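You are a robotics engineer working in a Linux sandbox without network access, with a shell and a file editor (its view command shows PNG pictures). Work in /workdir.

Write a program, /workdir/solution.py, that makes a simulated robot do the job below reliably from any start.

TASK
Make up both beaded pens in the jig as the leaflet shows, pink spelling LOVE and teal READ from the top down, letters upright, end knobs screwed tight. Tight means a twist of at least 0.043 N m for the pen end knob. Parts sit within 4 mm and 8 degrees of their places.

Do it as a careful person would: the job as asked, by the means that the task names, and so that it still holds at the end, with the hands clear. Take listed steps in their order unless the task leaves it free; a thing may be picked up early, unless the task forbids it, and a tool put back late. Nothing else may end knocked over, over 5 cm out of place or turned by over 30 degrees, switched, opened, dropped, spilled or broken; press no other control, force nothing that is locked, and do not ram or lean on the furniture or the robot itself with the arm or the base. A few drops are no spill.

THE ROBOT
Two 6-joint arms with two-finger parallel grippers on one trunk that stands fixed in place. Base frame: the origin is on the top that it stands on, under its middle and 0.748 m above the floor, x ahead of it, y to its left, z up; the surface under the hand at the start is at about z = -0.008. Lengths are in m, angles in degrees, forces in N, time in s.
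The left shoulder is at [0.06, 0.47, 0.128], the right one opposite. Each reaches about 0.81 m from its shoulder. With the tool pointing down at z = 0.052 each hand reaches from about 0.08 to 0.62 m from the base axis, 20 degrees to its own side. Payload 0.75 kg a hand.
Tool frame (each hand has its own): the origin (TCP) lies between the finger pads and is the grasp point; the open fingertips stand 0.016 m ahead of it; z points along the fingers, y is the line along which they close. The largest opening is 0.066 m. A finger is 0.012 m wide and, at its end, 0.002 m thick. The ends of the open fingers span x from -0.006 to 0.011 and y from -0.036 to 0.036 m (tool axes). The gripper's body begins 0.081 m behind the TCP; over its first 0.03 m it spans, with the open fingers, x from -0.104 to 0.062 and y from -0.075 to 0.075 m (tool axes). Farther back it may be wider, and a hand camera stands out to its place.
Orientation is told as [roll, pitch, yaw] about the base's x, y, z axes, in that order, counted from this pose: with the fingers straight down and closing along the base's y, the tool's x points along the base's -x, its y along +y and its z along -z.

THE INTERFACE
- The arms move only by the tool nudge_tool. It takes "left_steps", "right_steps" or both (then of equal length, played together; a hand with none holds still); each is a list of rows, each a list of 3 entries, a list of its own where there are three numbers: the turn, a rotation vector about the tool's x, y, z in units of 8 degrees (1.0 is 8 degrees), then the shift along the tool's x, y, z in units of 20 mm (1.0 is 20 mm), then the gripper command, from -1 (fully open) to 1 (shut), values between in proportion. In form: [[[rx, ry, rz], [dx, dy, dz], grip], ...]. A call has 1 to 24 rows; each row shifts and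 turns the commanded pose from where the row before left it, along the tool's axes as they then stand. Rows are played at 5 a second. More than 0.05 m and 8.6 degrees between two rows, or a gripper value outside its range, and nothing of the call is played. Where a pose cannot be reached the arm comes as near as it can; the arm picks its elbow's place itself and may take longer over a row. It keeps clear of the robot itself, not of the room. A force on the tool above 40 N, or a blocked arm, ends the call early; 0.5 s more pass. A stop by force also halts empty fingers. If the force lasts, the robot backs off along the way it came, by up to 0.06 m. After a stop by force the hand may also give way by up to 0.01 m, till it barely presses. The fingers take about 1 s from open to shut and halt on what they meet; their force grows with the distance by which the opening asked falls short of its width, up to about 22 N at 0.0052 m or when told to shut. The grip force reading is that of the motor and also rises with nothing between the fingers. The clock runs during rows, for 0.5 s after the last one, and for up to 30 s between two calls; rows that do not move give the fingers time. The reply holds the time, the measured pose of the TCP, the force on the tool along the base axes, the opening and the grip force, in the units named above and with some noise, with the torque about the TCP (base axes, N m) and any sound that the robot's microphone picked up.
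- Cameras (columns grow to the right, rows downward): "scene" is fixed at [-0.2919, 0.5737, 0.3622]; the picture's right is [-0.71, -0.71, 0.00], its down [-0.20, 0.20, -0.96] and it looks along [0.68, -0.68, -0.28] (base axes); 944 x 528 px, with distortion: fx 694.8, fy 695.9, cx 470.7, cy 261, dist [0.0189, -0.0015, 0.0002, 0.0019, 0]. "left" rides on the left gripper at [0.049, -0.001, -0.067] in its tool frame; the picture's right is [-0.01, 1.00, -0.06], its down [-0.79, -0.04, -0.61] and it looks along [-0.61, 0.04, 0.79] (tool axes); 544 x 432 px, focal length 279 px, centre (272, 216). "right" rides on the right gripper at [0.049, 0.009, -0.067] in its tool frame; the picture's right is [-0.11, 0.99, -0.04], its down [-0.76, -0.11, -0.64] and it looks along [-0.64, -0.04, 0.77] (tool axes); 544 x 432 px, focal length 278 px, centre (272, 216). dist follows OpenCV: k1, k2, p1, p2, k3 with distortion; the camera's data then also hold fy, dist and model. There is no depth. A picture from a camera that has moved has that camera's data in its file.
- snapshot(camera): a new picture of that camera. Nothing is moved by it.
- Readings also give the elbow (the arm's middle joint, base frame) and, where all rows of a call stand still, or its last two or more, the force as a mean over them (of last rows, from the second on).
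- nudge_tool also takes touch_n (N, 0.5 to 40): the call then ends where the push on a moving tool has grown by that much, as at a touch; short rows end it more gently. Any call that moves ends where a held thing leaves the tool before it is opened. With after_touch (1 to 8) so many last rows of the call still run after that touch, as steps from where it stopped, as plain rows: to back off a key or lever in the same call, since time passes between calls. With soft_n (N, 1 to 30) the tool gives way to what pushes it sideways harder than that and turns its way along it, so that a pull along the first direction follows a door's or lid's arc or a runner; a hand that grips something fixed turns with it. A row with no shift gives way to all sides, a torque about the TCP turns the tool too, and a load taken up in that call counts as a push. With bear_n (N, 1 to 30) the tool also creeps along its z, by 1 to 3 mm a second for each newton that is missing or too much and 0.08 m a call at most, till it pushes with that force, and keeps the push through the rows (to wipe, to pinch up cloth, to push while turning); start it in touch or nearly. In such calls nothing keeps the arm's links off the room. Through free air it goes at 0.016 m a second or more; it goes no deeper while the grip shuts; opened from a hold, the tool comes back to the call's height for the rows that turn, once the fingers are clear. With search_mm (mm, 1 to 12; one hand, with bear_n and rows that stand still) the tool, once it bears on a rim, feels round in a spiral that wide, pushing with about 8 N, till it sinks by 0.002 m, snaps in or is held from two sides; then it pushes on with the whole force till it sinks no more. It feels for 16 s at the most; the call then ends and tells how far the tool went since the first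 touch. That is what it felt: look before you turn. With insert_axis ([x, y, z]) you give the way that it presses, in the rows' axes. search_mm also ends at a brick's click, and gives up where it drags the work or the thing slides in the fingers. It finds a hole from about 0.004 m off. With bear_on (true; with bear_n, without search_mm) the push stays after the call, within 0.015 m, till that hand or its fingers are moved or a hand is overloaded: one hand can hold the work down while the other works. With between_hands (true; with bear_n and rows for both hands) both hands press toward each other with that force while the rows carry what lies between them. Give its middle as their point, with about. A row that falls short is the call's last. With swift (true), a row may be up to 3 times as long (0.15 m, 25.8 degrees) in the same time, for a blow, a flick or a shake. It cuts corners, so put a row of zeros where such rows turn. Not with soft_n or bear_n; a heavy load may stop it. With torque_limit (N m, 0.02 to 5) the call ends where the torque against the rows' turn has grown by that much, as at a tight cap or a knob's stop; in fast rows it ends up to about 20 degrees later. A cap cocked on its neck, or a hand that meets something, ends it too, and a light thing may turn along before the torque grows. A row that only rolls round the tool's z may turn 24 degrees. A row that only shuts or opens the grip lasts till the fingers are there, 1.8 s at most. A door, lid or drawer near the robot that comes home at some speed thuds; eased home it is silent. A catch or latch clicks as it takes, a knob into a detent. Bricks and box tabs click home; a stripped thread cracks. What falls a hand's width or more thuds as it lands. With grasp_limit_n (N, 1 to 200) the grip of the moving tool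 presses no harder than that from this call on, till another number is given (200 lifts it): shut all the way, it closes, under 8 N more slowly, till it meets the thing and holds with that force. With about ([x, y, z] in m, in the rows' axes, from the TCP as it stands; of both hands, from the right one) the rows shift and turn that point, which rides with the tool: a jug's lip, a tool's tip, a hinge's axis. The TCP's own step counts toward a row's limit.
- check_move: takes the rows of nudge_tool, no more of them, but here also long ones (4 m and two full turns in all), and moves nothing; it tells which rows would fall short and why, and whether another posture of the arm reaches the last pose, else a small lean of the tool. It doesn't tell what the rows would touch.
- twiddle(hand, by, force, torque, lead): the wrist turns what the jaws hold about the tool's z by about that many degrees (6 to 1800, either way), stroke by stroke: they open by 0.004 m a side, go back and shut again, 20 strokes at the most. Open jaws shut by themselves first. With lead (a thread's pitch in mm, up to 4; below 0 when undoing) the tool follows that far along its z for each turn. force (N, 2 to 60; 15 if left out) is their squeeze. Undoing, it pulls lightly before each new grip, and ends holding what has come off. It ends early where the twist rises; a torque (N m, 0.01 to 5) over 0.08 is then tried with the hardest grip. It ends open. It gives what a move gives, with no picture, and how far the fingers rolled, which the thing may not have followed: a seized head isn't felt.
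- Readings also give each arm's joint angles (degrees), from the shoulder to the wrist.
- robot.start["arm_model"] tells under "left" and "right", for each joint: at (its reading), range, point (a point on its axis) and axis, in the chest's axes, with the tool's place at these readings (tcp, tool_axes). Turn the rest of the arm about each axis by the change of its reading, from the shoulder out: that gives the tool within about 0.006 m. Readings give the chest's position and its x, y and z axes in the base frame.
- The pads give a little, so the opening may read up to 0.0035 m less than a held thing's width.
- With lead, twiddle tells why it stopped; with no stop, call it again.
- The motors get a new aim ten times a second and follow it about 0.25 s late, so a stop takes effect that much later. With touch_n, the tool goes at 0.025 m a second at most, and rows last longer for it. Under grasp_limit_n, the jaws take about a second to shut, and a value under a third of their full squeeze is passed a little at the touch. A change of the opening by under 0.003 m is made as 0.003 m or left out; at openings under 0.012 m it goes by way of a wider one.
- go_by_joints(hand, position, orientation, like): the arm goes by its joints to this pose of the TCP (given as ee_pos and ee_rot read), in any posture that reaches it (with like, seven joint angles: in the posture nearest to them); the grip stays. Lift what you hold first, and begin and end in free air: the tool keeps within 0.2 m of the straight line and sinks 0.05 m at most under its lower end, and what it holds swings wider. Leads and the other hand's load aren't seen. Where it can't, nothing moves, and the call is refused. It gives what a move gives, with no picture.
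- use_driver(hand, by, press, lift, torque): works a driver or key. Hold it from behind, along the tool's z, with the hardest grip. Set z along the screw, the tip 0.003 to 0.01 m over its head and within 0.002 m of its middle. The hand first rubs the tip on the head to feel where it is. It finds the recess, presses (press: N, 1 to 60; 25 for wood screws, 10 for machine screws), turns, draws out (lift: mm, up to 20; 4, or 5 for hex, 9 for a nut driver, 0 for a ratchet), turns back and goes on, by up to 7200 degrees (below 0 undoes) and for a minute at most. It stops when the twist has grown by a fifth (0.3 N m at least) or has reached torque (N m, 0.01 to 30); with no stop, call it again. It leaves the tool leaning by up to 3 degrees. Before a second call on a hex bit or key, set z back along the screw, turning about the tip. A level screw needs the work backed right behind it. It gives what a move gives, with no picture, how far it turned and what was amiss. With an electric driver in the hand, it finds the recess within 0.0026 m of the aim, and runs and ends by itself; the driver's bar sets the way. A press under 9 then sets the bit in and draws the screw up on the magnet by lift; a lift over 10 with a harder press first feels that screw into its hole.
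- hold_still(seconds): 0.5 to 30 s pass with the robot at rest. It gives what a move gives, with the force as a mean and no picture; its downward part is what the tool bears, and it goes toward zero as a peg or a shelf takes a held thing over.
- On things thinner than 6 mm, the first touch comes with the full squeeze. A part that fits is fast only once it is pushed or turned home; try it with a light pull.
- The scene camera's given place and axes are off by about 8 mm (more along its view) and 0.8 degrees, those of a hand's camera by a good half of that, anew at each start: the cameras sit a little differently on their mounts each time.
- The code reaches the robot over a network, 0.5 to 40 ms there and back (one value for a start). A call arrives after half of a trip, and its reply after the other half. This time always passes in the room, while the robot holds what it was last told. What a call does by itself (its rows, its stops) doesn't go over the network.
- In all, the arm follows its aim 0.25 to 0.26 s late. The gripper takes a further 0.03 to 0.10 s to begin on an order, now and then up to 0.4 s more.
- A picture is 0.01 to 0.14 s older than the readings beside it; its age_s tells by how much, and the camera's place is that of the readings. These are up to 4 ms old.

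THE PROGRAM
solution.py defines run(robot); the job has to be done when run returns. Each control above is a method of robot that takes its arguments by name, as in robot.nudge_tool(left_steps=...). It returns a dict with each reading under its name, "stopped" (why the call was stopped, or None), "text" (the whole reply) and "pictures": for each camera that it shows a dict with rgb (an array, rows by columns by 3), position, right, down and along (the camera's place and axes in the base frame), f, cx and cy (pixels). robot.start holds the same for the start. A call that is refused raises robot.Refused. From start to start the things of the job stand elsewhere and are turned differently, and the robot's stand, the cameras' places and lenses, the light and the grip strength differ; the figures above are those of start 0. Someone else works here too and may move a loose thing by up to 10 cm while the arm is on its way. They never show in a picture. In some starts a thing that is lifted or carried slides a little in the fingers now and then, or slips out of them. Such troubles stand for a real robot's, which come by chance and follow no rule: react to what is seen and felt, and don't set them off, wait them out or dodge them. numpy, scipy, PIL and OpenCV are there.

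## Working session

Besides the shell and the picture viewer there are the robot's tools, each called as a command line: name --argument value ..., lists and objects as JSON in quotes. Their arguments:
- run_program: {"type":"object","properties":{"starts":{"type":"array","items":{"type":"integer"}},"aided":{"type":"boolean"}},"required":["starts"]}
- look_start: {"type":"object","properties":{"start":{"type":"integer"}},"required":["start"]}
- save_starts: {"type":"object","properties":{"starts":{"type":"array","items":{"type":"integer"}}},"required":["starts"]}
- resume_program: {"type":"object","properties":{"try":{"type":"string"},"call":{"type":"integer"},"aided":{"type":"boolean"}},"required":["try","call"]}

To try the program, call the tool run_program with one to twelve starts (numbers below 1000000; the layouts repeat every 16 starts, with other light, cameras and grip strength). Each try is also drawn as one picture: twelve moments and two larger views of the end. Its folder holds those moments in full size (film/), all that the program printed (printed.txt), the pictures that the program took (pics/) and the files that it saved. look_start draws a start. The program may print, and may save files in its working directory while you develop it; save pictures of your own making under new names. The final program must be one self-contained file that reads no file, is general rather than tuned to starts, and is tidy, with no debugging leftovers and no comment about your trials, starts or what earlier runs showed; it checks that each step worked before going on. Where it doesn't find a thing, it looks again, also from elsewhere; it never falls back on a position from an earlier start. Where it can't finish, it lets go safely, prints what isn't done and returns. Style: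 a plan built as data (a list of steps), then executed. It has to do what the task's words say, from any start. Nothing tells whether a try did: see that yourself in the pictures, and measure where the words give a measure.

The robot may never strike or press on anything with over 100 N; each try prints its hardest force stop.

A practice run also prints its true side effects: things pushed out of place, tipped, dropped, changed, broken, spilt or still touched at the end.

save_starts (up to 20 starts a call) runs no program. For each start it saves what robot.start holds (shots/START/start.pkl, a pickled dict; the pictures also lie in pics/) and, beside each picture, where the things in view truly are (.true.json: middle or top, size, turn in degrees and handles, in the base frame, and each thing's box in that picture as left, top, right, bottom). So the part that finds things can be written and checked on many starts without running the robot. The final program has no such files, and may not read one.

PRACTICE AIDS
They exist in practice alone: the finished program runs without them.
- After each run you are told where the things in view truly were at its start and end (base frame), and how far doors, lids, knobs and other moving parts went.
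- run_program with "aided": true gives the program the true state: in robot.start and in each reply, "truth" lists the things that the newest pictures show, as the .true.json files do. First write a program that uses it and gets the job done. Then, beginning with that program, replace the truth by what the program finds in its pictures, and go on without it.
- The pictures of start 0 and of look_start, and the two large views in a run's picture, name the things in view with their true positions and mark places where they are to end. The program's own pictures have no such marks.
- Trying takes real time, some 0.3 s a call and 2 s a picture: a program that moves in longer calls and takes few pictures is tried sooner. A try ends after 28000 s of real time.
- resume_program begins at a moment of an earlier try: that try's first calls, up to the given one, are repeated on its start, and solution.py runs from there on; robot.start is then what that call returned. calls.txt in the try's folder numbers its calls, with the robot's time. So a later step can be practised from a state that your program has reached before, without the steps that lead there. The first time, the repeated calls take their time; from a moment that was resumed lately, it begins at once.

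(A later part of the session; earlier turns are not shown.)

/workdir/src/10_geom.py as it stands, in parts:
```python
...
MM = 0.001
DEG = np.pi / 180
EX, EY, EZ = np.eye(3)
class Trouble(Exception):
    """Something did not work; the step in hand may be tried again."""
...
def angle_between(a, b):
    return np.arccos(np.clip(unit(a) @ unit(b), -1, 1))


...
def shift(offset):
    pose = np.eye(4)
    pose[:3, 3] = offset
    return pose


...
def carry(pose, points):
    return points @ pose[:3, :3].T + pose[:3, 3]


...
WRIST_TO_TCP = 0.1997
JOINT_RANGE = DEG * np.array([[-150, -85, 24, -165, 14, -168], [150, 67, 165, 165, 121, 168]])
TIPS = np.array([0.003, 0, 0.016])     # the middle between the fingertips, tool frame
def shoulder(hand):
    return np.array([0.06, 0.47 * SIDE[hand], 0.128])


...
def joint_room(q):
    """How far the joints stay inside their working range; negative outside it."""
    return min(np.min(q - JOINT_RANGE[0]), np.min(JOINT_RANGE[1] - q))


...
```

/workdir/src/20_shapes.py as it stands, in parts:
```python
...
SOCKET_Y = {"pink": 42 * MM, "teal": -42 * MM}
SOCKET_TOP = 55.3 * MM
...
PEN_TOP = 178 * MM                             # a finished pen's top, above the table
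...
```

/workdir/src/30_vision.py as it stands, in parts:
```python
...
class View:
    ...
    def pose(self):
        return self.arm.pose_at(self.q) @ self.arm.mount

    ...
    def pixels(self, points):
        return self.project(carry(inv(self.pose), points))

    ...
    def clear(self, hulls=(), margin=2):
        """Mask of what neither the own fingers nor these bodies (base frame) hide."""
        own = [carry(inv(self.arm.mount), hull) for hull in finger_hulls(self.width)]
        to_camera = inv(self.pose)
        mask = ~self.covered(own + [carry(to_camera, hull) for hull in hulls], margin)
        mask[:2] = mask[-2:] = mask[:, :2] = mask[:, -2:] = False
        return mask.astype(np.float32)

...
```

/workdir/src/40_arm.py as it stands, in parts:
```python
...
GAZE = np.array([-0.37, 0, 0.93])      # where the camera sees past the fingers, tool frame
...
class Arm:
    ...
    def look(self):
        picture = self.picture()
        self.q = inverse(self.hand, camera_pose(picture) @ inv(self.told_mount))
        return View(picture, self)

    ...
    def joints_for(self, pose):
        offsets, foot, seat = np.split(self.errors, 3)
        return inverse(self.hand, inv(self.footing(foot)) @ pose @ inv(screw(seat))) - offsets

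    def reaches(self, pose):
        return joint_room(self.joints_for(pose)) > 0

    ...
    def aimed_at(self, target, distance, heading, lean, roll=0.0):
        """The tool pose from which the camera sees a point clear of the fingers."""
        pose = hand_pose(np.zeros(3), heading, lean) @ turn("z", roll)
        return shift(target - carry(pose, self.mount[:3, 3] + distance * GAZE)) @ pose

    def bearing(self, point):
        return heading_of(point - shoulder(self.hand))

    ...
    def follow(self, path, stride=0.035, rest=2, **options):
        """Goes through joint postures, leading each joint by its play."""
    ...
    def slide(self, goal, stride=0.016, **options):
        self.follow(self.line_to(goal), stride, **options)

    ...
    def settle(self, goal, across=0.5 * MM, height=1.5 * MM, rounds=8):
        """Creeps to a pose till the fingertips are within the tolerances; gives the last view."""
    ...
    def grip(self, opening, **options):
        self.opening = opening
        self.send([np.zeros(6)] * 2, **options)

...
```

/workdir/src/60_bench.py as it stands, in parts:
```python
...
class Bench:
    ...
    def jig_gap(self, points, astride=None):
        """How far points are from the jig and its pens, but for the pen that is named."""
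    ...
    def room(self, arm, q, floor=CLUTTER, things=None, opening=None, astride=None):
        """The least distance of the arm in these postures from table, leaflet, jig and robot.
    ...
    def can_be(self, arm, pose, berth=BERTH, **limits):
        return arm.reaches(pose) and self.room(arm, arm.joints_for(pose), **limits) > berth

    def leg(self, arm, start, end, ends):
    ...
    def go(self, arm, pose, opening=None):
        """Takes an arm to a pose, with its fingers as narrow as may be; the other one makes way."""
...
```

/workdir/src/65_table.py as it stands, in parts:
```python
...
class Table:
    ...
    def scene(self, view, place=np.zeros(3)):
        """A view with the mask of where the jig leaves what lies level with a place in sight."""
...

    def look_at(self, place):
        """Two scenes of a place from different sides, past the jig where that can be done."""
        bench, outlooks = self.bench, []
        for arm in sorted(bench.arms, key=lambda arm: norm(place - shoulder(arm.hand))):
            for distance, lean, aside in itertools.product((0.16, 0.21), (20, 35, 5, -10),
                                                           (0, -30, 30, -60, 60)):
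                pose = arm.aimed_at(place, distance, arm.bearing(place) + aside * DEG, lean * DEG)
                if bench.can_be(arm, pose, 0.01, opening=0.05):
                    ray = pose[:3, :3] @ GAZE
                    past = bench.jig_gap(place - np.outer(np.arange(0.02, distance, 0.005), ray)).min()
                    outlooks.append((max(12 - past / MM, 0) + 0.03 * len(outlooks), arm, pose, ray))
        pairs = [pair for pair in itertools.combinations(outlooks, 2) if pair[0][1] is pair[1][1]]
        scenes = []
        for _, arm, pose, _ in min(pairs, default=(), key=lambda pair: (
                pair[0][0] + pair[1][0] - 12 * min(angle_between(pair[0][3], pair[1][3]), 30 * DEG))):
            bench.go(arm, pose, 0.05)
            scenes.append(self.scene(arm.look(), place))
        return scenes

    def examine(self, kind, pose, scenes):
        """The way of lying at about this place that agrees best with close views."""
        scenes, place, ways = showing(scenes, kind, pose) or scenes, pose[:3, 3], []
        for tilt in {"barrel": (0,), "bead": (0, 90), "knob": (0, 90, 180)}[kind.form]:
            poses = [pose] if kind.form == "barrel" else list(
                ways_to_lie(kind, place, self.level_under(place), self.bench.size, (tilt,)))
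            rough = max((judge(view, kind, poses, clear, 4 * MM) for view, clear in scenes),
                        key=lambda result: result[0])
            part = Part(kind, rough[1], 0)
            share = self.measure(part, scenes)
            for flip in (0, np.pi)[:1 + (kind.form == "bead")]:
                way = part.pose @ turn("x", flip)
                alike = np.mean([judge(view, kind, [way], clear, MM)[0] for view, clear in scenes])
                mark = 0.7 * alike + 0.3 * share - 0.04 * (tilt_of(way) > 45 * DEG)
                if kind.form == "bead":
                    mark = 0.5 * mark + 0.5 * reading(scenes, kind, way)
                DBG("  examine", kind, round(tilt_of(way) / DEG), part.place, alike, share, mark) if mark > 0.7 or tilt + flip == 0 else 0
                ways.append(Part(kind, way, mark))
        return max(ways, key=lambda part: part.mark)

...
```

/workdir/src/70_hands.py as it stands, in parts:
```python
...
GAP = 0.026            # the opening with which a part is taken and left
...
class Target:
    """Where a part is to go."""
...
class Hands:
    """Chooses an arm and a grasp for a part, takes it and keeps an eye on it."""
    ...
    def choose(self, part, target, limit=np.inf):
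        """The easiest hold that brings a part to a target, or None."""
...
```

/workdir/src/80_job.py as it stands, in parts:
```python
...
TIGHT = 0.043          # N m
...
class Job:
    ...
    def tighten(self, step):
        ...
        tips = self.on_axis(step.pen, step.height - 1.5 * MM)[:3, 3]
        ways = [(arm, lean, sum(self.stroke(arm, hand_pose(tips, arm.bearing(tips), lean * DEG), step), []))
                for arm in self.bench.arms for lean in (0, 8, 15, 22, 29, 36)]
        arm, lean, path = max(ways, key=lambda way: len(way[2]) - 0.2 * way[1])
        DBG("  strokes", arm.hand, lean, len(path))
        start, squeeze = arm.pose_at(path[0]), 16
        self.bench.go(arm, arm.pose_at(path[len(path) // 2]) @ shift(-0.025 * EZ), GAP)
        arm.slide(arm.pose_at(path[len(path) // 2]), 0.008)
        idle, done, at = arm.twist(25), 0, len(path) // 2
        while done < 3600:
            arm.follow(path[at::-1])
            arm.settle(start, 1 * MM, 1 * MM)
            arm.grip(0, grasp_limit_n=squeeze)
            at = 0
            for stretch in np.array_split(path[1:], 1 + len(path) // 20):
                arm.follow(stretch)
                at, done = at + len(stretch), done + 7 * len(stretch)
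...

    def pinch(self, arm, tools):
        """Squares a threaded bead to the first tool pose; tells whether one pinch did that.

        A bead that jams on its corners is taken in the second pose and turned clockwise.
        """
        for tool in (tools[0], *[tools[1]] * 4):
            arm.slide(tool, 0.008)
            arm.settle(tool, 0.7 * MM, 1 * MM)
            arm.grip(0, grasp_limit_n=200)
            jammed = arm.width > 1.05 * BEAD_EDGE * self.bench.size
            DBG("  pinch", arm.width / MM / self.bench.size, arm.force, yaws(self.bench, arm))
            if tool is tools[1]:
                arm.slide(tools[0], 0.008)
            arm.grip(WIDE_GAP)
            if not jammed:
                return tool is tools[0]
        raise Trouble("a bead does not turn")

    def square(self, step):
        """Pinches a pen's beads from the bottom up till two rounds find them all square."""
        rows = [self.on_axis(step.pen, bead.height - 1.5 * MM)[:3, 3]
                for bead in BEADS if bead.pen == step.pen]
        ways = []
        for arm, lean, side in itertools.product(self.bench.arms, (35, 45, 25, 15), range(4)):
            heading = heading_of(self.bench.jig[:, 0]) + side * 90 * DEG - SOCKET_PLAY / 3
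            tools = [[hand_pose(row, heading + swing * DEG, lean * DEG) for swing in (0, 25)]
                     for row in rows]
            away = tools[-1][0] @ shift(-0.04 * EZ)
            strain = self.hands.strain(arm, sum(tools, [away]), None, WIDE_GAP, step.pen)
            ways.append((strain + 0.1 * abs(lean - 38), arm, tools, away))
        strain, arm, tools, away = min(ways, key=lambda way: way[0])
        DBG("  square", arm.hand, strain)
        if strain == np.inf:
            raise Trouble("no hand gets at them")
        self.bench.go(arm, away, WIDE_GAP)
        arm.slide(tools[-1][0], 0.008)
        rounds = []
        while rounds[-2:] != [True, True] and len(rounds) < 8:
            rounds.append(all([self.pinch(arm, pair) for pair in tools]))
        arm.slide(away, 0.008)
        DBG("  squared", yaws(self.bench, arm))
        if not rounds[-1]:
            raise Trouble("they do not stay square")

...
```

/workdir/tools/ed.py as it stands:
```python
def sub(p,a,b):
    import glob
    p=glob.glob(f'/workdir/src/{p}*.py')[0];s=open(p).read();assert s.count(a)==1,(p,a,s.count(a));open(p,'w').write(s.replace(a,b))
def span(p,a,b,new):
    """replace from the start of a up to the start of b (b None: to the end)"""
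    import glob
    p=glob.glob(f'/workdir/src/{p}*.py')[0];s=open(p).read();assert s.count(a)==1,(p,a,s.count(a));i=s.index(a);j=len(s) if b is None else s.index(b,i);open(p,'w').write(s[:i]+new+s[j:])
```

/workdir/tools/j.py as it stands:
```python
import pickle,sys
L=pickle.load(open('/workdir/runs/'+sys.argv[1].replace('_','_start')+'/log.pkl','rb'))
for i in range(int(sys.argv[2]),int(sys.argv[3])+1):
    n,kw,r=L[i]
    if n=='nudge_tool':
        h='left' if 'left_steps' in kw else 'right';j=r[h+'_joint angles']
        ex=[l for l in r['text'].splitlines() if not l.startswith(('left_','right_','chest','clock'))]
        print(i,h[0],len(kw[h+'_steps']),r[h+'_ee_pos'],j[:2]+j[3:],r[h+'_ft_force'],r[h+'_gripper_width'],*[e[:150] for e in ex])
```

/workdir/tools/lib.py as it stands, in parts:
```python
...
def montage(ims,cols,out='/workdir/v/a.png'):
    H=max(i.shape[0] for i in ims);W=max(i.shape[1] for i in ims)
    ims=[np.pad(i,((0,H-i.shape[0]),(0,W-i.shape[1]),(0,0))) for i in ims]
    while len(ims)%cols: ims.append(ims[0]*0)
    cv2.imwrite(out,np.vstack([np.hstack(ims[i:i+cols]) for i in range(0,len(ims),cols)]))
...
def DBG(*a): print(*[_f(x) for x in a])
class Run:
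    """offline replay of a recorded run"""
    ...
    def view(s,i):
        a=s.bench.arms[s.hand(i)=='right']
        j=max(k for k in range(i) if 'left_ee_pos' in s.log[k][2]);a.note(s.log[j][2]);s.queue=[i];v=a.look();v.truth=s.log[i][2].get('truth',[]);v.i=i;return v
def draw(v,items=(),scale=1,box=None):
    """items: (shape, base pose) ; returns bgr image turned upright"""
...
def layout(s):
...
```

```bash
cd /workdir && awk '/STEP 22/{f=1} f' runs/034_start10/dbg.txt | grep "take\|TROUB\|close in\|0\.49.\? -0\.14" | cut -c1-130; python tools/j.py 034_5 90 104 | cut -c1-140; python - <<'E'
exec(open('/workdir/tools/lib.py').read())
st=pickle.load(open('runs/034_start10/s0.pkl','rb'))
for k,p,m in st['parts']+st['doubtful']:
    if k['form']=='knob': DBG(p[:3,3],m)
R=Run('034_start10','s0.pkl');ims=[]
for i in R.snaps:
    if not (i<45 or 1006<i<1046): continue
    v=R.view(i)
    c=np.array([.496,-.146,.001]);p=v.pixels(c)
    if 0<p[0]<544 and 0<p[1]<432 and i>4: DBG(i,p,norm(c-v.pose[:3,3]),v.clear()[int(p[1]),int(p[0])]);ims.append(draw(v,[(c+[0,0,.02],np.eye(4))],1)) if v.clear()[int(p[1]),int(p[0])] and i<45 else 0
ims+= [draw(R.view(1054)),draw(R.view(1058))]
montage(ims,3)
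E
```

```text
#1054 take gold knob left 0.025 [13.232 6.333 134.713 29.514 58.528 39.538] [65.555 42.959 76.474 52.236 45.321 -88.803] 7.827
#1058 TROUBLE start the gold knob (teal pen) the gold knob is no longer where it was
#1063 take gold knob left 0.025 [38.779 9.001 130.853 7.483 69.341 10.575] [65.555 42.959 76.474 52.236 45.321 -88.803] 7.205
#1066 TROUBLE start the gold knob (teal pen) the gold knob is no longer where it was
#1071 take gold knob left 0.025 [25.888 6.804 130.677 -27.966 57.119 133.132] [74.75 41.223 72.252 9.543 41.804 -22.113] 5.26
#1075   close in 0.62 [0.333 0.432 0.002]
#1078   close in 0.567 [0.333 0.432 0.002]
#1083 TROUBLE start the gold knob (teal pen) the gold knob is not in the fingers
#1313 TROUBLE start the gold knob (teal pen) the gold knob was not found
#1535 TROUBLE start the gold knob (teal pen) the gold knob was not found
#1766 TROUBLE start the gold knob (teal pen) the gold knob was not found
90 r 15 [0.3848, -0.0701, 0.1793] [47.0, 54.4, 12.5, 12.2, 124.4, 107.9] [0.1, 0.5, -0.7] 0.0659 right joints allow a turn about the tool's 
92 r 2 [0.3846, -0.0704, 0.1769] [47.0, 54.9, 12.1, 12.3, 124.8, 108.1] [0.8, 0.6, 0.1] 0.0499 right joints allow a turn about the tool's z 
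93 r 23 [0.4467, -0.1151, 0.158] [45.9, 61.1, 3.1, -10.9, 126.3, 41.0] [-3.2, -3.2, -4.1] 0.0499 right joints allow a turn about the tool's 
94 r 5 [0.4467, -0.1151, 0.1585] [45.9, 60.9, 3.2, -10.9, 126.2, 41.0] [-3.7, -2.8, -3.6] 0.0499 right hand out of reach, approached as far 
95 r 4 [0.4467, -0.1151, 0.1585] [45.9, 60.9, 3.2, -10.9, 126.2, 41.0] [-3.8, -3.0, -4.1] 0.0499 right hand out of reach, approached as far 
96 r 4 [0.4467, -0.1151, 0.1585] [45.9, 60.9, 3.2, -10.9, 126.2, 41.0] [-3.4, -2.5, -3.4] 0.0499 right hand out of reach, approached as far 
97 r 4 [0.4467, -0.1151, 0.1585] [45.9, 60.9, 3.2, -10.9, 126.2, 41.0] [-3.1, -3.0, -3.3] 0.0499 right hand out of reach, approached as far 
98 r 4 [0.4467, -0.1151, 0.1585] [45.9, 60.9, 3.2, -10.9, 126.2, 41.0] [-4.8, -3.8, -3.5] 0.0499 right hand out of reach, approached as far 
99 r 4 [0.4467, -0.1151, 0.1585] [45.9, 60.9, 3.2, -10.9, 126.2, 41.0] [-2.4, -2.5, -4.0] 0.0499 right hand out of reach, approached as far 
100 r 4 [0.4467, -0.1151, 0.1585] [45.9, 60.9, 3.2, -10.9, 126.2, 41.0] [-3.2, -3.1, -3.7] 0.0499 right hand out of reach, approached as far
101 r 4 [0.4467, -0.1151, 0.1585] [45.9, 60.9, 3.2, -10.9, 126.2, 41.0] [-4.1, -3.5, -3.4] 0.0499 right hand out of reach, approached as far
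102 r 24 [0.4467, -0.1151, 0.1585] [45.9, 60.9, 3.2, -10.9, 126.2, 41.0] [-3.4, -2.9, -3.1] 0.0499 right hand out of reach, approached as fa
103 r 2 [0.4467, -0.1151, 0.1585] [45.9, 60.9, 3.2, -10.9, 126.2, 41.0] [-2.4, -3.2, -3.3] 0.0499 right joints allow a turn about the tool's
[0.366 0.142 0.] 0.837
[0.497 -0.145 0.002] 0.825
[0.122 0.013 0.002] 0.566
[0.26 0.248 0.002] 0.323
[0.336 0.254 0.002] 0.302
[0.209 0.239 0.002] 0.274
[0.331 0.432 0.002] 0.256
[0.52 0.427 0.002] 0.236
[0.186 0.308 0.002] 0.232
[0.328 0.446 0.002] 0.232
[0.26 0.322 0.001] 0.225
[0.54 0.412 0.002] 0.223
[0.383 0.395 0.001] 0.135
7 [14.853 306.684] 0.652 0.
9 [14.53 306.576] 0.652 0.
14 [323.582 311.305] 0.55 1.
16 [323.669 311.09] 0.55 1.
19 [316.902 307.748] 0.557 1.
21 [256.357 264.09] 0.44 1.
23 [267.039 190.261] 0.354 1.
25 [420.264 169.573] 0.384 1.
27 [374.835 244.708] 0.453 0.
29 [458.952 261.308] 0.54 0.
32 [12.11 312.314] 0.648 0.
34 [69.621 249.324] 0.496 0.
36 [9.569 152.063] 0.442 1.
1010 [26.532 303.34] 0.652 0.
1012 [70.244 253.386] 0.492 0.
1014 [8.686 158.29] 0.442 1.
1024 [331.637 314.427] 0.551 1.
1026 [264.297 267.003] 0.441 1.
1028 [274.919 196.264] 0.354 1.
1030 [423.446 174.603] 0.385 1.
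1032 [385.308 248.981] 0.453 0.
1034 [465.444 267.005] 0.539 0.
1039 [194.885 296.28] 0.416 0.
1044 [256.503 344.718] 0.598 1.
```

View /workdir/v/a.png

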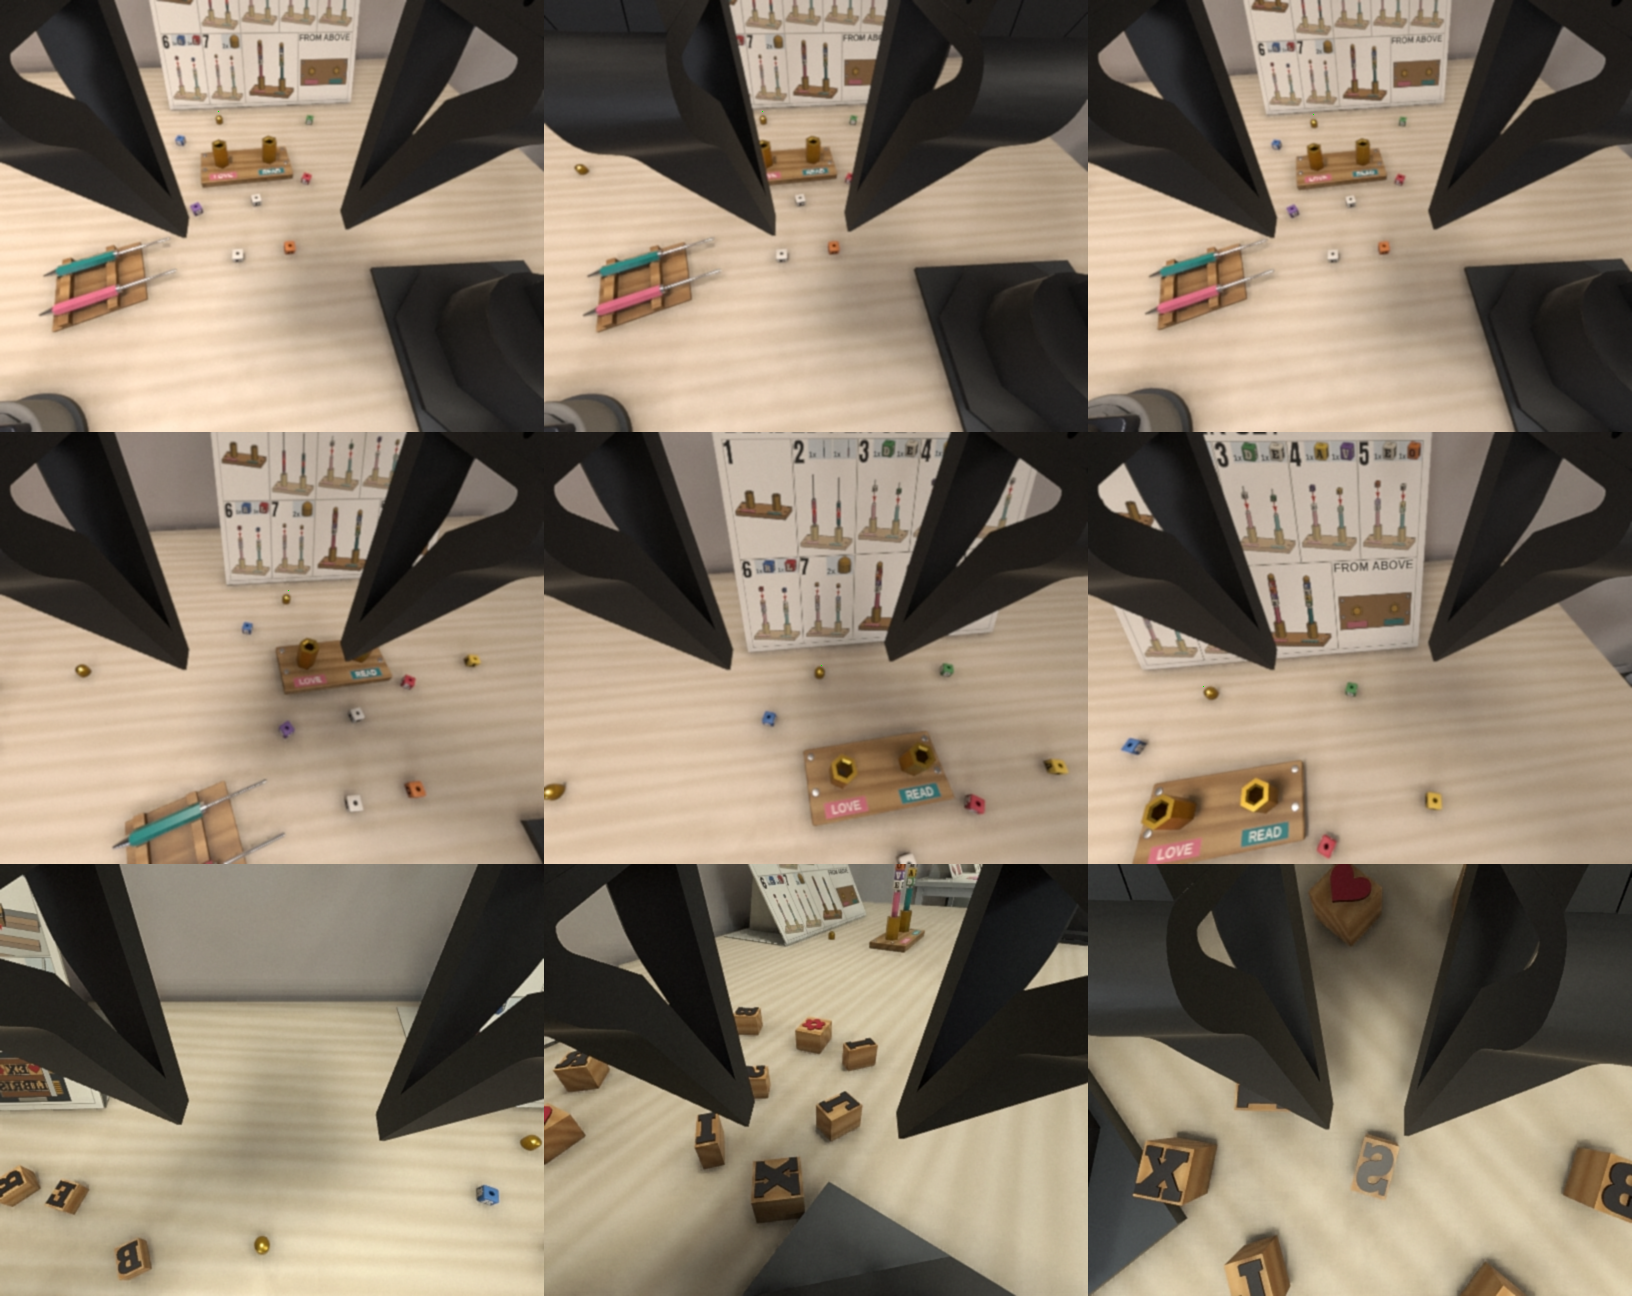

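```bash
cd /workdir && for s in 6 9; do awk '/STEP 23/{f=1} /STEP 24/{f=0} f' runs/034_start$s/dbg.txt | cut -c1-110 | grep -B3 -A4 "STOP" | grep -v TROUB; echo; done; grep -h squared runs/034_*/dbg.txt; grep -h "confirm gold" runs/03[04]_*/dbg.txt | awk '$(NF-2)>0.74{printf "%s ", $(NF-2)}'
```

```text
#1473   turned 2184 0.048 16.1 [-2.2 -5.6 1.1] [-0.146 0.431 -0.255]
#1508   turned 2268 0.054 16.4 [3.1 4.3 1.4] [0.278 0.07 0.058]
#1552   turned 2352 0.036 15.5 [1.8 2.1 1.] [-2.275 -2.89 0.767]
#1561 STOP nudge_tool stopped in row 7 (right hand): the held thing left the tool; the commanded pose is now t
#1562   strokes right 22 25
#1598 STOP nudge_tool stopped in row 11 (right hand): the held thing left the tool; the commanded pose is now 
#1600   strokes right 22 25
#1667   turned 84 0.058 16.4 [2.2 3.9 2.] [0.026 -0.11 0.871]
#1701   turned 168 0.047 16.4 [2.4 4.9 0.2] [0.716 1.053 -0.94]

#1914   turned 3052 0.05 15.9 [-0.6 -0.9 0.3] [-0.981 0.74 0.428]
#1948   turned 3164 0.039 15.9 [-2. -3.7 -0.4] [-0.366 -0.167 -0.076]
#1984   turned 3276 0.052 15.9 [-0.8 -1.1 1.5] [-0.591 0.942 0.209]
#1995 STOP nudge_tool stopped in row 14 (right hand): the held thing left the tool; the commanded pose is now 
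#1996   strokes right 0 47
#2066   turned 112 0.04 15.9 [-1.6 -3.5 -2.4] [-0.877 0.013 3.497]
#2073 STOP nudge_tool stopped in row 14 (right hand): the held thing left the tool; the commanded pose is now 
#2074   strokes right 0 47
#2136   turned 112 0.05 15.9 [0. 0.6 0.6] [-1.073 0.647 0.214]
#2170   turned 224 0.05 15.9 [-1.5 -3.5 -0.2] [-0.522 -0.103 0.228]

#1779   squared pin:-0 whi:1 pur:-1 ora:-1 red:-1 pen:-38
#1899   squared tea:-3 gre:-2 yel:-2 whi:-2 blu:-2 pen:-38
#1662   squared pin:0 whi:-2 pur:-2 ora:-2 red:-3 pen:2
#1758   squared tea:0 gre:-4 yel:-5 whi:-4 blu:-3 pen:4
#1479   squared pin:0 whi:-2 pur:-2 ora:-2 red:-2 pen:21
#1561   squared tea:1 gre:-3 yel:-2 whi:-2 blu:-1 pen:10
#1700   squared pin:-1 whi:-1 pur:-2 ora:-2 red:-2 pen:42
#1796   squared tea:-5 gre:-2 yel:-3 whi:-3 blu:-2 pen:33
#1523   squared pin:-1 whi:-3 pur:-2 ora:-1 red:-2 pen:18
#1631   squared tea:5 gre:10 yel:9 whi:8 blu:-3 pen:-36
#1912   squared pin:-4 whi:-1 pur:-1 ora:-2 red:-1 pen:15
#1998   squared tea:-0 gre:-2 yel:-3 whi:-2 blu:-3 pen:-20
#2414   squared pin:-3 whi:-3 pur:-3 ora:-3 red:-2 pen:-20
#2566   squared tea:-1 gre:-2 yel:-2 whi:-2 blu:-3 pen:-8
0.888 0.879 0.869 0.868 0.834 0.9 0.898 0.886 0.89 0.906 0.855 0.916 0.917 0.912 0.909 0.895 0.88 0.787 0.747 0.751 0.886 0.877 0.918 0.899 0.868 0.865 0.894 0.892 0.936 0.944 0.913 0.915 
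```

```bash
cd /workdir && python tools/j.py 034_10 988 998 | cut -c1-120; grep -c MISSED runs/034_*/dbg.txt; grep -h "ROLLED" runs/034_*/dbg.txt | cut -c1-120; awk '/STEP 19/{f=1} /STEP 20/{f=0} f' runs/034_start12/dbg.txt | cut -c1-150
```

```text
988 r 7 [0.3656, -0.1593, 0.1931] [45.3, 16.3, 75.0, 0.4, 90.3, -5.8] [0.1, 0.1, -2.6] 0.0262 right joints allow a turn 
989 r 18 [0.2255, -0.5073, 0.286] [-14.0, -38.7, 112.2, 1.2, 99.9, -1.8] [2.0, 0.5, 1.0] 0.0262 right joints allow a tur
990 l 24 [0.2359, 0.1407, 0.1506] [56.0, -5.0, 112.9, 13.2, 57.2, -39.2] [1.0, -0.4, 1.8] 0.05 left joints allow a turn 
991 l 11 [0.1349, 0.0472, 0.0633] [74.5, 12.2, 109.1, 16.6, 45.3, -49.6] [-0.1, 3.2, -0.2] 0.05 left joints allow a turn
993 l 22 [0.1291, 0.0114, 0.0777] [78.2, 28.7, 78.4, 7.7, 78.9, 53.4] [0.2, -0.8, 1.2] 0.05 left joints allow a turn abo
995 l 15 [0.2379, 0.2736, 0.0723] [47.3, -21.2, 145.7, 1.3, 34.7, -3.1] [2.0, -2.1, 0.1] 0.05 left joints allow a turn a
997 l 16 [0.2728, 0.2793, 0.0686] [28.8, -6.6, 132.5, 23.8, 53.3, -94.2] [-2.2, 1.0, -0.6] 0.05 left joints allow a turn
runs/034_start0/dbg.txt:0
runs/034_start10/dbg.txt:2
runs/034_start12/dbg.txt:0
runs/034_start2/dbg.txt:0
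runs/034_start3/dbg.txt:1
runs/034_start5/dbg.txt:0
runs/034_start6/dbg.txt:0
runs/034_start9/dbg.txt:1
#148   watch SLID ROLLED 10.9 0.723 [3.637 0.035 14.] [-0.329 -0.079 0.646] [-0.45 -0.11 0.755]
#699 STEP 19 thread the blue R bead (teal pen)
#703   examine blue R bead 0 [0.25 0.102 0.007] 0.808 0.852 0.858
#703   examine blue R bead 180 [0.25 0.102 0.007] 0.793 0.852 0.795
#703 confirm blue R bead [0.25 0.102 0.007] 0.011 0.858 ()
#703 take blue R bead right 0.025 [78.102 44.855 63.63 -22.636 54.531 57.659] [51.654 27.029 67.725 17.199 66.641 -45.576] 3.851
#709   close in 0.899 [0.25 0.102 0.008]
#712   close in 0.907 [0.25 0.102 0.008]
#720   watch   13.2 0.849 [4.272 0. 15.869] [-0.553 -0.021 0.56] [-0.001 0.518 -0.001]
#721 STOP nudge_tool stopped in row 9 (right hand): the held thing left the tool; the commanded pose is now the measured one
#721 TROUBLE thread the blue R bead (teal pen) stopped in row 9 (right hand): the held thing left the tool; the commanded pose is now the measured one
#725   check 0. False [3.606 -5.113 -6.129]
#727   check 0.139 False [2.26 -0.376 5.841]
#729   check 0.071 False [-5.975 -1.044 -5.101]
#731   check 0.053 False [1.269 -1.377 4.273]
#734   check 0. False [-2.997 0.224 4.372]
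#773   examine blue R bead 0 [0.346 0.163 0.007] 0.46 0.799 0.354
#773   examine blue R bead 90 [0.346 0.163 0.007] 0.787 0.847 0.857
#773   examine blue R bead 90 [0.346 0.163 0.007] 0.776 0.847 0.826
#773 confirm blue R bead [0.346 0.163 0.007] 89.998 0.857 ()
#773 take blue R bead left 0.025 [35.258 25.934 98.394 27.206 64.303 -114.287] [77.889 34.48 76.205 -67.86 74.417 -70.609] 5.146
#776   close in 0.871 [0.346 0.164 0.007]
#781   close in 0.877 [0.346 0.164 0.008]
#789   watch   13.2 0.831 [4.085 0. 15.418] [-0.715 0.03 0.645] [0.001 -1.437 -0.]
#793   watch SLID  13.2 0.843 [3.371 0.03 16.063] [0.171 0.018 0.78] [-0. 0.592 0.]
#797   rod [-0.2 0.6 -0.3] 0.536
#808   lower 9.9/0.0/0 6.7/0.2/0 5.5/0.1/0 2.8/0.9/0 -1.3/0.6/-1
#812   lower 12.1/0.0/0 7.0/0.9/-0 1.6/0.5/1 0.1/1.1/0
#818   check 0.737 True [0. -0. 0.]
```

```bash
cd /workdir && for s in 0 2 3 5 6 9 10 12; do echo "== $s"; awk '/STEP 21/{f=1} /STEP 24/{f=0} f' runs/034_start$s/dbg.txt | awk '/strokes/{printf "\n%s %s %s %s:",$1,$3,$4,$5} /turned/{if ($4>0.032) printf " %s/%s",$3,$4}'; echo; done; python - <<'E'
import pickle,numpy as np
for s,a,b in ((9,1500,2280),(6,1250,1800)):
    L=pickle.load(open(f'/workdir/runs/034_start{s}/log.pkl','rb'));out=[]
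    for i in range(a,b):
        n,kw,r=L[i]
        if n=='nudge_tool' and 'grasp_limit_n' in kw: out.append(f"#{i} lim{kw['grasp_limit_n']}:{r['right_gripper_force']}")
        if n=='snapshot' and L[i+1][1].get('grasp_limit_n'):
            T=r['truth'];p=[t for t in T if 'teal pen' in t['name']];k=[t for t in T if 'knob' in t['name'] and p and abs(t['centre'][1]-p[0]['centre'][1])<.02]
            if k: out.append(f"({(k[0]['yaw']-p[0]['yaw'])%360:.0f} z{1000*(k[0]['centre'][2]-p[0]['centre'][2]):.0f})")
    print(s,' '.join(out))
E
```

```text
== 0

#880 right 29 23: 1771/0.034 2002/0.07
#1370 right 0 47: 2044/0.093
== 2

#818 right 15 25: 1848/0.098
#1167 right 0 47: 1827/0.035 1939/0.086
== 3

#836 left 0 47: 2366/0.082
#1158 right 8 25: 2436/0.054 2520/0.059 2604/0.071
== 5

#918 right 0 47: 1827/0.036 1939/0.101
#1240 right 0 47: 1722/0.102
== 6

#826 left 0 47: 2149/0.067
#1116 right 22 25: 2184/0.048 2268/0.054 2352/0.036
#1562 right 22 25:
#1600 right 22 25: 84/0.058 168/0.047 252/0.057 336/0.055 420/0.074
== 9

#850 left 29 21: 2100/0.058 2170/0.077
#1337 right 0 47: 2044/0.046 2156/0.041 2268/0.042 2380/0.042 2492/0.052 2604/0.057 2716/0.054 2828/0.051 2940/0.048 3052/0.05 3164/0.039 3276/0.052
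#1996 right 0 47: 112/0.04
#2074 right 0 47: 112/0.05 224/0.05 336/0.044 448/0.057 560/0.054 672/0.065
== 10

#791 right 0 47: 2044/0.071
== 12

#870 left 0 46: 2205/0.096
#1206 left 29 21: 2240/0.076
9 (278 z85) #1521 lim16:14.7 (315 z84) #1544 lim16:13.8 (211 z84) #1584 lim18:16.1 (203 z84) #1620 lim20:17.2 (203 z84) #1654 lim22:19.7 (203 z84) #1692 lim24:21.9 (203 z84) #1728 lim24:22.1 (203 z84) #1762 lim24:21.8 (203 z84) #1800 lim24:21.8 (203 z84) #1848 lim24:21.9 (203 z84) #1884 lim24:21.9 (203 z84) #1918 lim24:20.9 (203 z84) #1954 lim24:22.2 (203 z84) #1994 lim24:22.5 (203 z84) #2036 lim16:14.0 (203 z84) #2072 lim18:16.4 (203 z84) #2106 lim16:13.9 (202 z84) #2140 lim18:16.4 (203 z84) #2176 lim20:17.5 (203 z84) #2214 lim22:21.2 (203 z84) #2248 lim24:22.6
6 (353 z87) #1265 lim16:13.5 (186 z87) #1284 lim16:14.5 (23 z86) #1328 lim16:13.4 (216 z86) #1370 lim18:17.4 (48 z86) #1385 lim18:16.9 (245 z85) #1406 lim18:17.1 (78 z85) #1421 lim18:17.1 (272 z85) #1438 lim18:18.2 (110 z84) #1478 lim20:18.4 (100 z84) #1522 lim22:18.1 (100 z84) #1560 lim24:23.4 (100 z84) #1597 lim16:13.7 (100 z84) #1637 lim16:14.8 (100 z84) #1671 lim18:16.9 (100 z84) #1711 lim20:18.3 (100 z84) #1745 lim22:18.0 (100 z84) #1787 lim24:20.9
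```

```bash
cd /workdir && python - <<'E'
import pickle,numpy as np
def show(d,a,b,h):
    L=pickle.load(open(f'/workdir/runs/{d}/log.pkl','rb'));out=''
    for i in range(a,b):
        n,kw,r=L[i]
        if n=='nudge_tool': out+=f"\n#{i} n{len(kw[h+'_steps'])} q6={r[h+'_joint angles'][6]} w={r[h+'_gripper_width']} F={r[h+'_gripper_force']} z={r[h+'_ee_pos'][2]} tq={r[h+'_wrist_torque'][2]} "+' '.join(l[:80] for l in r['text'].splitlines() if 'sound' in l or 'heard' in l)
        if n=='hold_still': out+=f" {round(100*r[h+'_wrist_torque'][2])}"
    print(d,out)
show('034_start9',1337,1366,'right');show('034_start9',1518,1548,'right');show('034_start9',1688,1765,'right');show('034_start5',1386,1423,'right')
E
```

```text
Traceback (most recent call last):
  File "<stdin>", line 9, in <module>
  File "<stdin>", line 6, in show
KeyError: 'right_steps'
```

```bash
cd /workdir && cat > tools/tq.py <<'E'
import pickle,sys
L=pickle.load(open('/workdir/runs/'+sys.argv[1].replace('_','_start')+'/log.pkl','rb'));out=''
for i in range(int(sys.argv[2]),int(sys.argv[3])):
    n,kw,r=L[i]
    if n=='nudge_tool':
        h='left' if 'left_steps' in kw else 'right'
        out+=f"\n#{i} n{len(kw[h+'_steps'])} q6={r[h+'_joint angles'][6]} w={r[h+'_gripper_width']} F={r[h+'_gripper_force']} z={r[h+'_ee_pos'][2]} tq={r[h+'_wrist_torque'][2]} "
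    if n=='hold_still' and out: out+=f" {round(100*r[h+'_wrist_torque'][2])}"
print(out)
E
python tools/tq.py 034_9 1338 1372; python tools/tq.py 034_9 1519 1582;python tools/tq.py 034_9 1690 1760; python tools/tq.py 034_5 1388 1423
```

```text
#1338 n24 q6=-1.4 w=0.05 F=0.1 z=0.3087 tq=0.01 
#1339 n13 q6=-1.9 w=0.05 F=0.1 z=0.2825 tq=0.0 
#1340 n2 q6=-0.2 w=0.0259 F=0.0 z=0.2813 tq=-0.01 
#1341 n21 q6=1.2 w=0.0259 F=0.1 z=0.207 tq=-0.03 
#1342 n5 q6=1.2 w=0.0259 F=0.1 z=0.1874 tq=0.03  -4 0 2 2 -2 -1 4 0 0 0 -1 5 1 -1 5 -3 -2 0 -1 0 -1 2 2 2 -1
#1368 n24 q6=-159.7 w=0.0259 F=0.1 z=0.1889 tq=0.02 
#1369 n2 q6=-159.8 w=0.0259 F=0.0 z=0.1889 tq=0.0 
#1371 n3 q6=-159.9 w=0.0259 F=0.1 z=0.1886 tq=0.02 

#1519 n3 q6=-159.9 w=0.0259 F=0.0 z=0.1879 tq=0.01 
#1521 n2 q6=-159.9 w=0.0159 F=14.7 z=0.1879 tq=0.0 
#1522 n18 q6=-47.6 w=0.0159 F=13.9 z=0.1879 tq=-0.01  0 2 4 0
#1527 n17 q6=56.9 w=0.0159 F=13.8 z=0.1873 tq=0.04  3 2 0 4
#1532 n17 q6=162.2 w=0.0159 F=13.3 z=0.1875 tq=0.03  -2 4 -1 2
#1537 n2 q6=162.2 w=0.0259 F=0.1 z=0.1875 tq=0.01 
#1538 n24 q6=1.9 w=0.0259 F=0.0 z=0.1914 tq=-0.02 
#1539 n24 q6=-159.2 w=0.0259 F=0.1 z=0.1904 tq=-0.02 
#1540 n1 q6=-159.2 w=0.0259 F=0.0 z=0.1904 tq=0.0 
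#1542 n3 q6=-159.4 w=0.0259 F=0.1 z=0.1888 tq=0.02 
#1544 n2 q6=-159.8 w=0.0159 F=13.8 z=0.1888 tq=-0.01 
#1545 n18 q6=-47.6 w=0.0157 F=14.1 z=0.1887 tq=0.1  8 5 6 8 9 9 6 7 3 7 11 4 2 1 8 1 4 1 5 5 6 3 5 5 7 1 3 4 3
#1575 n2 q6=-47.3 w=0.0257 F=0.0 z=0.1887 tq=-0.01 
#1576 n19 q6=-159.5 w=0.0257 F=0.1 z=0.1873 tq=-0.04 
#1578 n3 q6=-159.5 w=0.0257 F=0.1 z=0.1875 tq=-0.01 
#1580 n3 q6=-159.7 w=0.0257 F=0.0 z=0.1875 tq=0.0 

#1690 n3 q6=-159.8 w=0.0259 F=0.0 z=0.1884 tq=0.01 
#1692 n2 q6=-159.9 w=0.0162 F=21.9 z=0.1883 tq=0.01 
#1693 n18 q6=-48.1 w=0.0159 F=22.0 z=0.1887 tq=0.04  12 5 10 6 6 10 6 2 6 4 4 6 9 4 3 2 5 7 4 3 6 7 5 6 6 6 8 5 5
#1723 n2 q6=-48.3 w=0.0259 F=0.0 z=0.1886 tq=-0.01 
#1724 n19 q6=-158.5 w=0.0259 F=0.1 z=0.1871 tq=0.01 
#1726 n3 q6=-159.4 w=0.0259 F=0.1 z=0.1889 tq=-0.01 
#1728 n2 q6=-159.4 w=0.0162 F=22.1 z=0.189 tq=0.01 
#1729 n18 q6=-48.0 w=0.0159 F=21.5 z=0.1895 tq=0.04  4 5 6 5 7 7 7 6 7 9 8 8 10 5 7 5 5 2 5 6 8 6 6 5 2 2 4 7 6
#1759 n2 q6=-47.6 w=0.0259 F=0.0 z=0.1895 tq=0.03 

#1389 n3 q6=-158.2 w=0.0259 F=0.2 z=0.1833 tq=-0.03 
#1391 n2 q6=-158.2 w=0.0154 F=15.1 z=0.1833 tq=-0.01 
#1392 n18 q6=-46.9 w=0.0154 F=14.6 z=0.1836 tq=0.14  9 12 10 8 11 11 13 12 12 10 11 9 10 10 8 11 13 10 12 9 8 9 10 10 10 8 11 7 10
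#1422 n2 q6=-46.1 w=0.0264 F=0.1 z=0.1836 tq=-0.03 
```

```bash
cd /workdir && ls runs | tr '\n' ' '; for d in $(grep -l "torque_limit" runs/*/solution.py); do echo $d; cut -c1-210 $(dirname $d)/dbg.txt $(dirname $d)/printed.txt 2>/dev/null | grep -v "^#[0-9]* ((" | tail -32; done
```

```text
002_start3 003_start3 004_start3 005_start3 006_start3 007_start3 008_start0 008_start1 008_start10 008_start11 008_start2 008_start3 008_start4 008_start5 008_start6 008_start7 008_start8 008_start9 009_start1 009_start3 010_start3 011_start0 011_start1 011_start10 011_start11 011_start13 011_start3 011_start4 011_start6 012_start3 013_start3 014_start3 015_start0 015_start1 015_start10 015_start3 015_start4 016_start4 017_start4 018_start4 019_start4 020_start4 021_start3 022_start4 023_start4 024_start4 025_start4 026_start4 027_start4 028_start0 028_start1 028_start11 028_start3 029_start1 029_start2 030_start0 030_start11 030_start14 030_start3 030_start4 030_start5 030_start7 030_start8 032_start7 033_start7 034_start0 034_start10 034_start12 034_start2 034_start3 034_start5 034_start6 034_start9 runs/027_start4/solution.py
#39 0.04 0.08
#40 0.07 0.04
#41 0.1 0.04
#50 open ((((0.353 -0.167 0.157) -104. 1)) (81. -13.))
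#51 15 14.1 12.2
#69 0.071 (0.04 0.07 0.09 0.04 0.02 0.1 0.1 0.08 0.06 0.08 0.11 0.06) [-1.6 -1. -0.1] 0.015 14.2 ((((0.352 -0.169 0.157) -113. 0)) (72. -21.))
#79 rest (0.08 0.05 0.06 0.05 0.09 0.05 0.09 0.05 0.07 0.12)
#80 0.04 0.06
#81 0.07 0.08
#82 0.1 0.1
#89 open ((((0.353 -0.168 0.157) -104. 1)) (81. -13.))
#90 200 13.8 33.4
#108 0.067 (0.07 0.14 0.17 0.15 0.12 0.05 0.13 0.09 -0.08 -0.07 -0.01 0.04) [-1. 0.5 5.2] 0.014 33. ((((0.351 -0.169 0.157) -168. 0)) (17. -77.))
#118 rest (-0.02 0. 0. 0.03 -0.02 -0.01 0.03 0.02 -0.02 0.02)
#119 STOP nudge_tool stopped in row 3 (right hand): the torque grew by the amount asked; the commanded pose is now the measured one
#119 0.04 0.01
#120 STOP nudge_tool stopped in row 3 (right hand): the torque grew by the amount asked; the commanded pose is now the measured one
#120 0.07 -0.03
#121 STOP nudge_tool stopped in row 3 (right hand): the torque grew by the amount asked; the commanded pose is now the measured one
#121 0.1 0.02
#130 open ((((0.351 -0.169 0.157) -169. 0)) (17. -77.))
#131 200 14.4 32.9
#149 0.088 (0.07 0.07 0.11 0.14 0.13 0.11 0.08 0.18 0.15 0.11 0.02 -0.11) [-1.4 -1.1 2.1] 0.014 32.8 ((((0.351 -0.169 0.157) 160. 0)) (-15. -110.))
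#159 rest (-0.08 -0.08 -0.09 -0.1 -0.05 -0.08 -0.08 -0.1 -0.1 -0.06)
#160 STOP nudge_tool stopped in row 6 (right hand): the torque grew by the amount asked; the commanded pose is now the measured one
#160 0.04 -0.03
#161 STOP nudge_tool stopped in row 4 (right hand): the torque grew by the amount asked; the commanded pose is now the measured one
#161 0.07 -0.03
#162 STOP nudge_tool stopped in row 4 (right hand): the torque grew by the amount asked; the commanded pose is now the measured one
#162 0.1 -0.03
#174 free (0.03 0.01 0.01 -0.02 -0.03 0. 0.01 -0.04 0.01 0.03)
#180 free (0. 0.01 0.03 -0.01 0.01 0.)
```

```bash
cd /workdir && cat > /tmp/e.py <<'E'
exec(open('/workdir/tools/ed.py').read())
sub('10','[[-150, -85, 24,','[[-150, -85, 30,')
sub('60','''        return arm.reaches(pose) and self.room(arm, arm.joints_for(pose), **limits) > berth
''','''        """Whether an arm takes a pose with room round it and without being stretched out."""
        q = arm.joints_for(pose)
        return joint_room(q) > 0 and q[2] > 42 * DEG and self.room(arm, q, **limits) > berth
''')
span('65','    def look_at(','    def examine(','''    def outlooks(self, place):
        """Cost, arm, tool pose and ray of the ways to see a place aslant and past the jig."""
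        bench = self.bench
        for arm, distance, lean, aside in itertools.product(
                bench.arms, (0.16, 0.2, 0.25), (20, 35, 5, -10), range(-90, 91, 30)):
            pose = arm.aimed_at(place, distance, arm.bearing(place) + aside * DEG, lean * DEG)
            if bench.can_be(arm, pose, 0.01, opening=0.05):
                ray = pose[:3, :3] @ GAZE
                past = bench.jig_gap(place - np.outer(np.arange(0.02, distance, 0.005), ray)).min()
                cost = (max(12 - past / MM, 0) + 50 * distance + abs(lean - 23) / 10
                        + abs(aside) / 90 + 5 * norm(place - shoulder(arm.hand)))
                yield cost, arm, pose, ray

    def look_at(self, place):
        """Two scenes of a place, from different sides where that can be done."""
        def cost(pair):
            apart = angle_between(pair[0][3], pair[1][3])
            return pair[0][0] + pair[1][0] - 12 * min(apart, 30 * DEG)

        pairs = [pair for pair in itertools.combinations_with_replacement(self.outlooks(place), 2)
                 if pair[0][1] is pair[1][1]]
        scenes = []
        for _, arm, pose, _ in min(pairs, default=(), key=cost):
            self.bench.go(arm, pose, 0.05)
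            scenes.append(self.scene(arm.look(), place))
        return scenes

''')
span('80','        idle, done, at =','    def pinch(','''        idle, done, at, proofs = arm.twist(25), 0, len(path) // 2, 0
        while proofs < 2:
            if done > 4000:
                raise Trouble("it does not get tight")
            arm.follow(path[at::-1])
            arm.settle(start, 1 * MM, 1 * MM)
            arm.grip(0, grasp_limit_n=squeeze)
            at = 0
            for stretch in np.array_split(path[1:], 1 + len(path) // (8 if proofs else 13)):
                arm.follow(stretch)
                at, done = at + len(stretch), done + 7 * len(stretch)
                twist = arm.twist(4) - idle
                if twist > 0.03:
                    twist = (twist + 2 * (arm.twist(8) - idle)) / 3
                DBG("  turned", done, twist, arm.width / MM, arm.force, (carry(arm.pose, TIPS) - tips) / MM)
                if twist > 0.03:
                    break
            arm.grip(GAP)
            if twist > 1.3 * TIGHT:
                proofs += 1
            else:
                squeeze = min(squeeze + 2, 24) if twist > 0.03 else 16
        arm.follow(path[at:len(path) // 2:-1 if at > len(path) // 2 else 1])
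        arm.slide(arm.pose @ shift(-0.025 * EZ), 0.01)

''')
sub('80','bead.height - 1.5 * MM','bead.height - 4 * MM')
E
python /tmp/e.py; cat > tools/t31.py <<'E'
exec(open('/workdir/tools/lib.py').read())
for s in map(int,sys.argv[1:]):
    b,tb=layout(s);H=Hands(b,tb);out=[]
    for p in tb.parts:
        if p.kind.form=='barrel': continue
        r=[]
        for top in (SOCKET_TOP,PEN_TOP):
            b.tops=dict.fromkeys(SOCKET_Y,top);b.open_places=[np.zeros(3)];o=sorted(x[0] for x in tb.outlooks(p.place));b.open_places=[p.place]
            h=H.choose(p,Target(lambda _:[p.pose],.012));r+=[round(h.strain) if h else 99,len(o),round(o[1]) if len(o)>1 else 99]
        if r[3]>6 or r[5]>14: out.append(f'{p.kind.paint[:3]} g{b.jig_gap(p.place)*1000:.0f} {r}')
    print(s,*out)
E
(python tools/t31.py 0 1 2 3 4 5 6 7 > /tmp/a.txt &  python tools/t31.py 8 9 10 11 12 13 14 15 > /tmp/b.txt; wait); cat /tmp/a.txt /tmp/b.txt
```

```text
0 whi g33 [6, 71, 11, 10, 31, 12] pur g12 [10, 70, 12, 99, 33, 12] yel g55 [7, 52, 11, 25, 24, 13]
1 ora g21 [6, 80, 10, 8, 53, 10] red g16 [6, 81, 10, 9, 57, 10] whi g85 [7, 44, 11, 7, 21, 14]
2 yel g88 [5, 34, 12, 6, 9, 15]
3 red g61 [4, 45, 12, 14, 21, 13]
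4 whi g47 [5, 61, 11, 16, 28, 13] ora g43 [4, 65, 11, 9, 36, 12] red g64 [4, 41, 11, 6, 11, 15] whi g82 [6, 36, 11, 6, 11, 15] gol g30 [5, 73, 11, 11, 30, 13] gol g215 [5, 11, 15, 5, 11, 15]
5 ora g30 [5, 69, 11, 99, 34, 12]
6 ora g41 [5, 62, 11, 10, 20, 12]
7 gre g90 [6, 30, 12, 28, 8, 14]
8 red g192 [4, 9, 15, 4, 9, 15] whi g58 [5, 54, 11, 7, 27, 12] gol g60 [4, 46, 12, 20, 12, 15]
9
10 red g26 [5, 83, 10, 7, 70, 10] blu g53 [5, 58, 11, 8, 37, 12] gol g95 [5, 23, 13, 5, 11, 15]
11 whi g39 [5, 60, 11, 7, 22, 13] pur g29 [4, 84, 11, 7, 48, 11] ora g12 [15, 73, 12, 23, 34, 12] whi g12 [9, 103, 11, 9, 76, 11] gol g68 [5, 46, 11, 9, 14, 14]
12 red g13 [16, 59, 12, 20, 30, 12]
13 gre g47 [6, 53, 12, 99, 16, 14]
14 ora g22 [4, 100, 11, 11, 67, 12] blu g10 [9, 60, 13, 99, 29, 13] gol g49 [5, 42, 12, 13, 16, 12]
15
```

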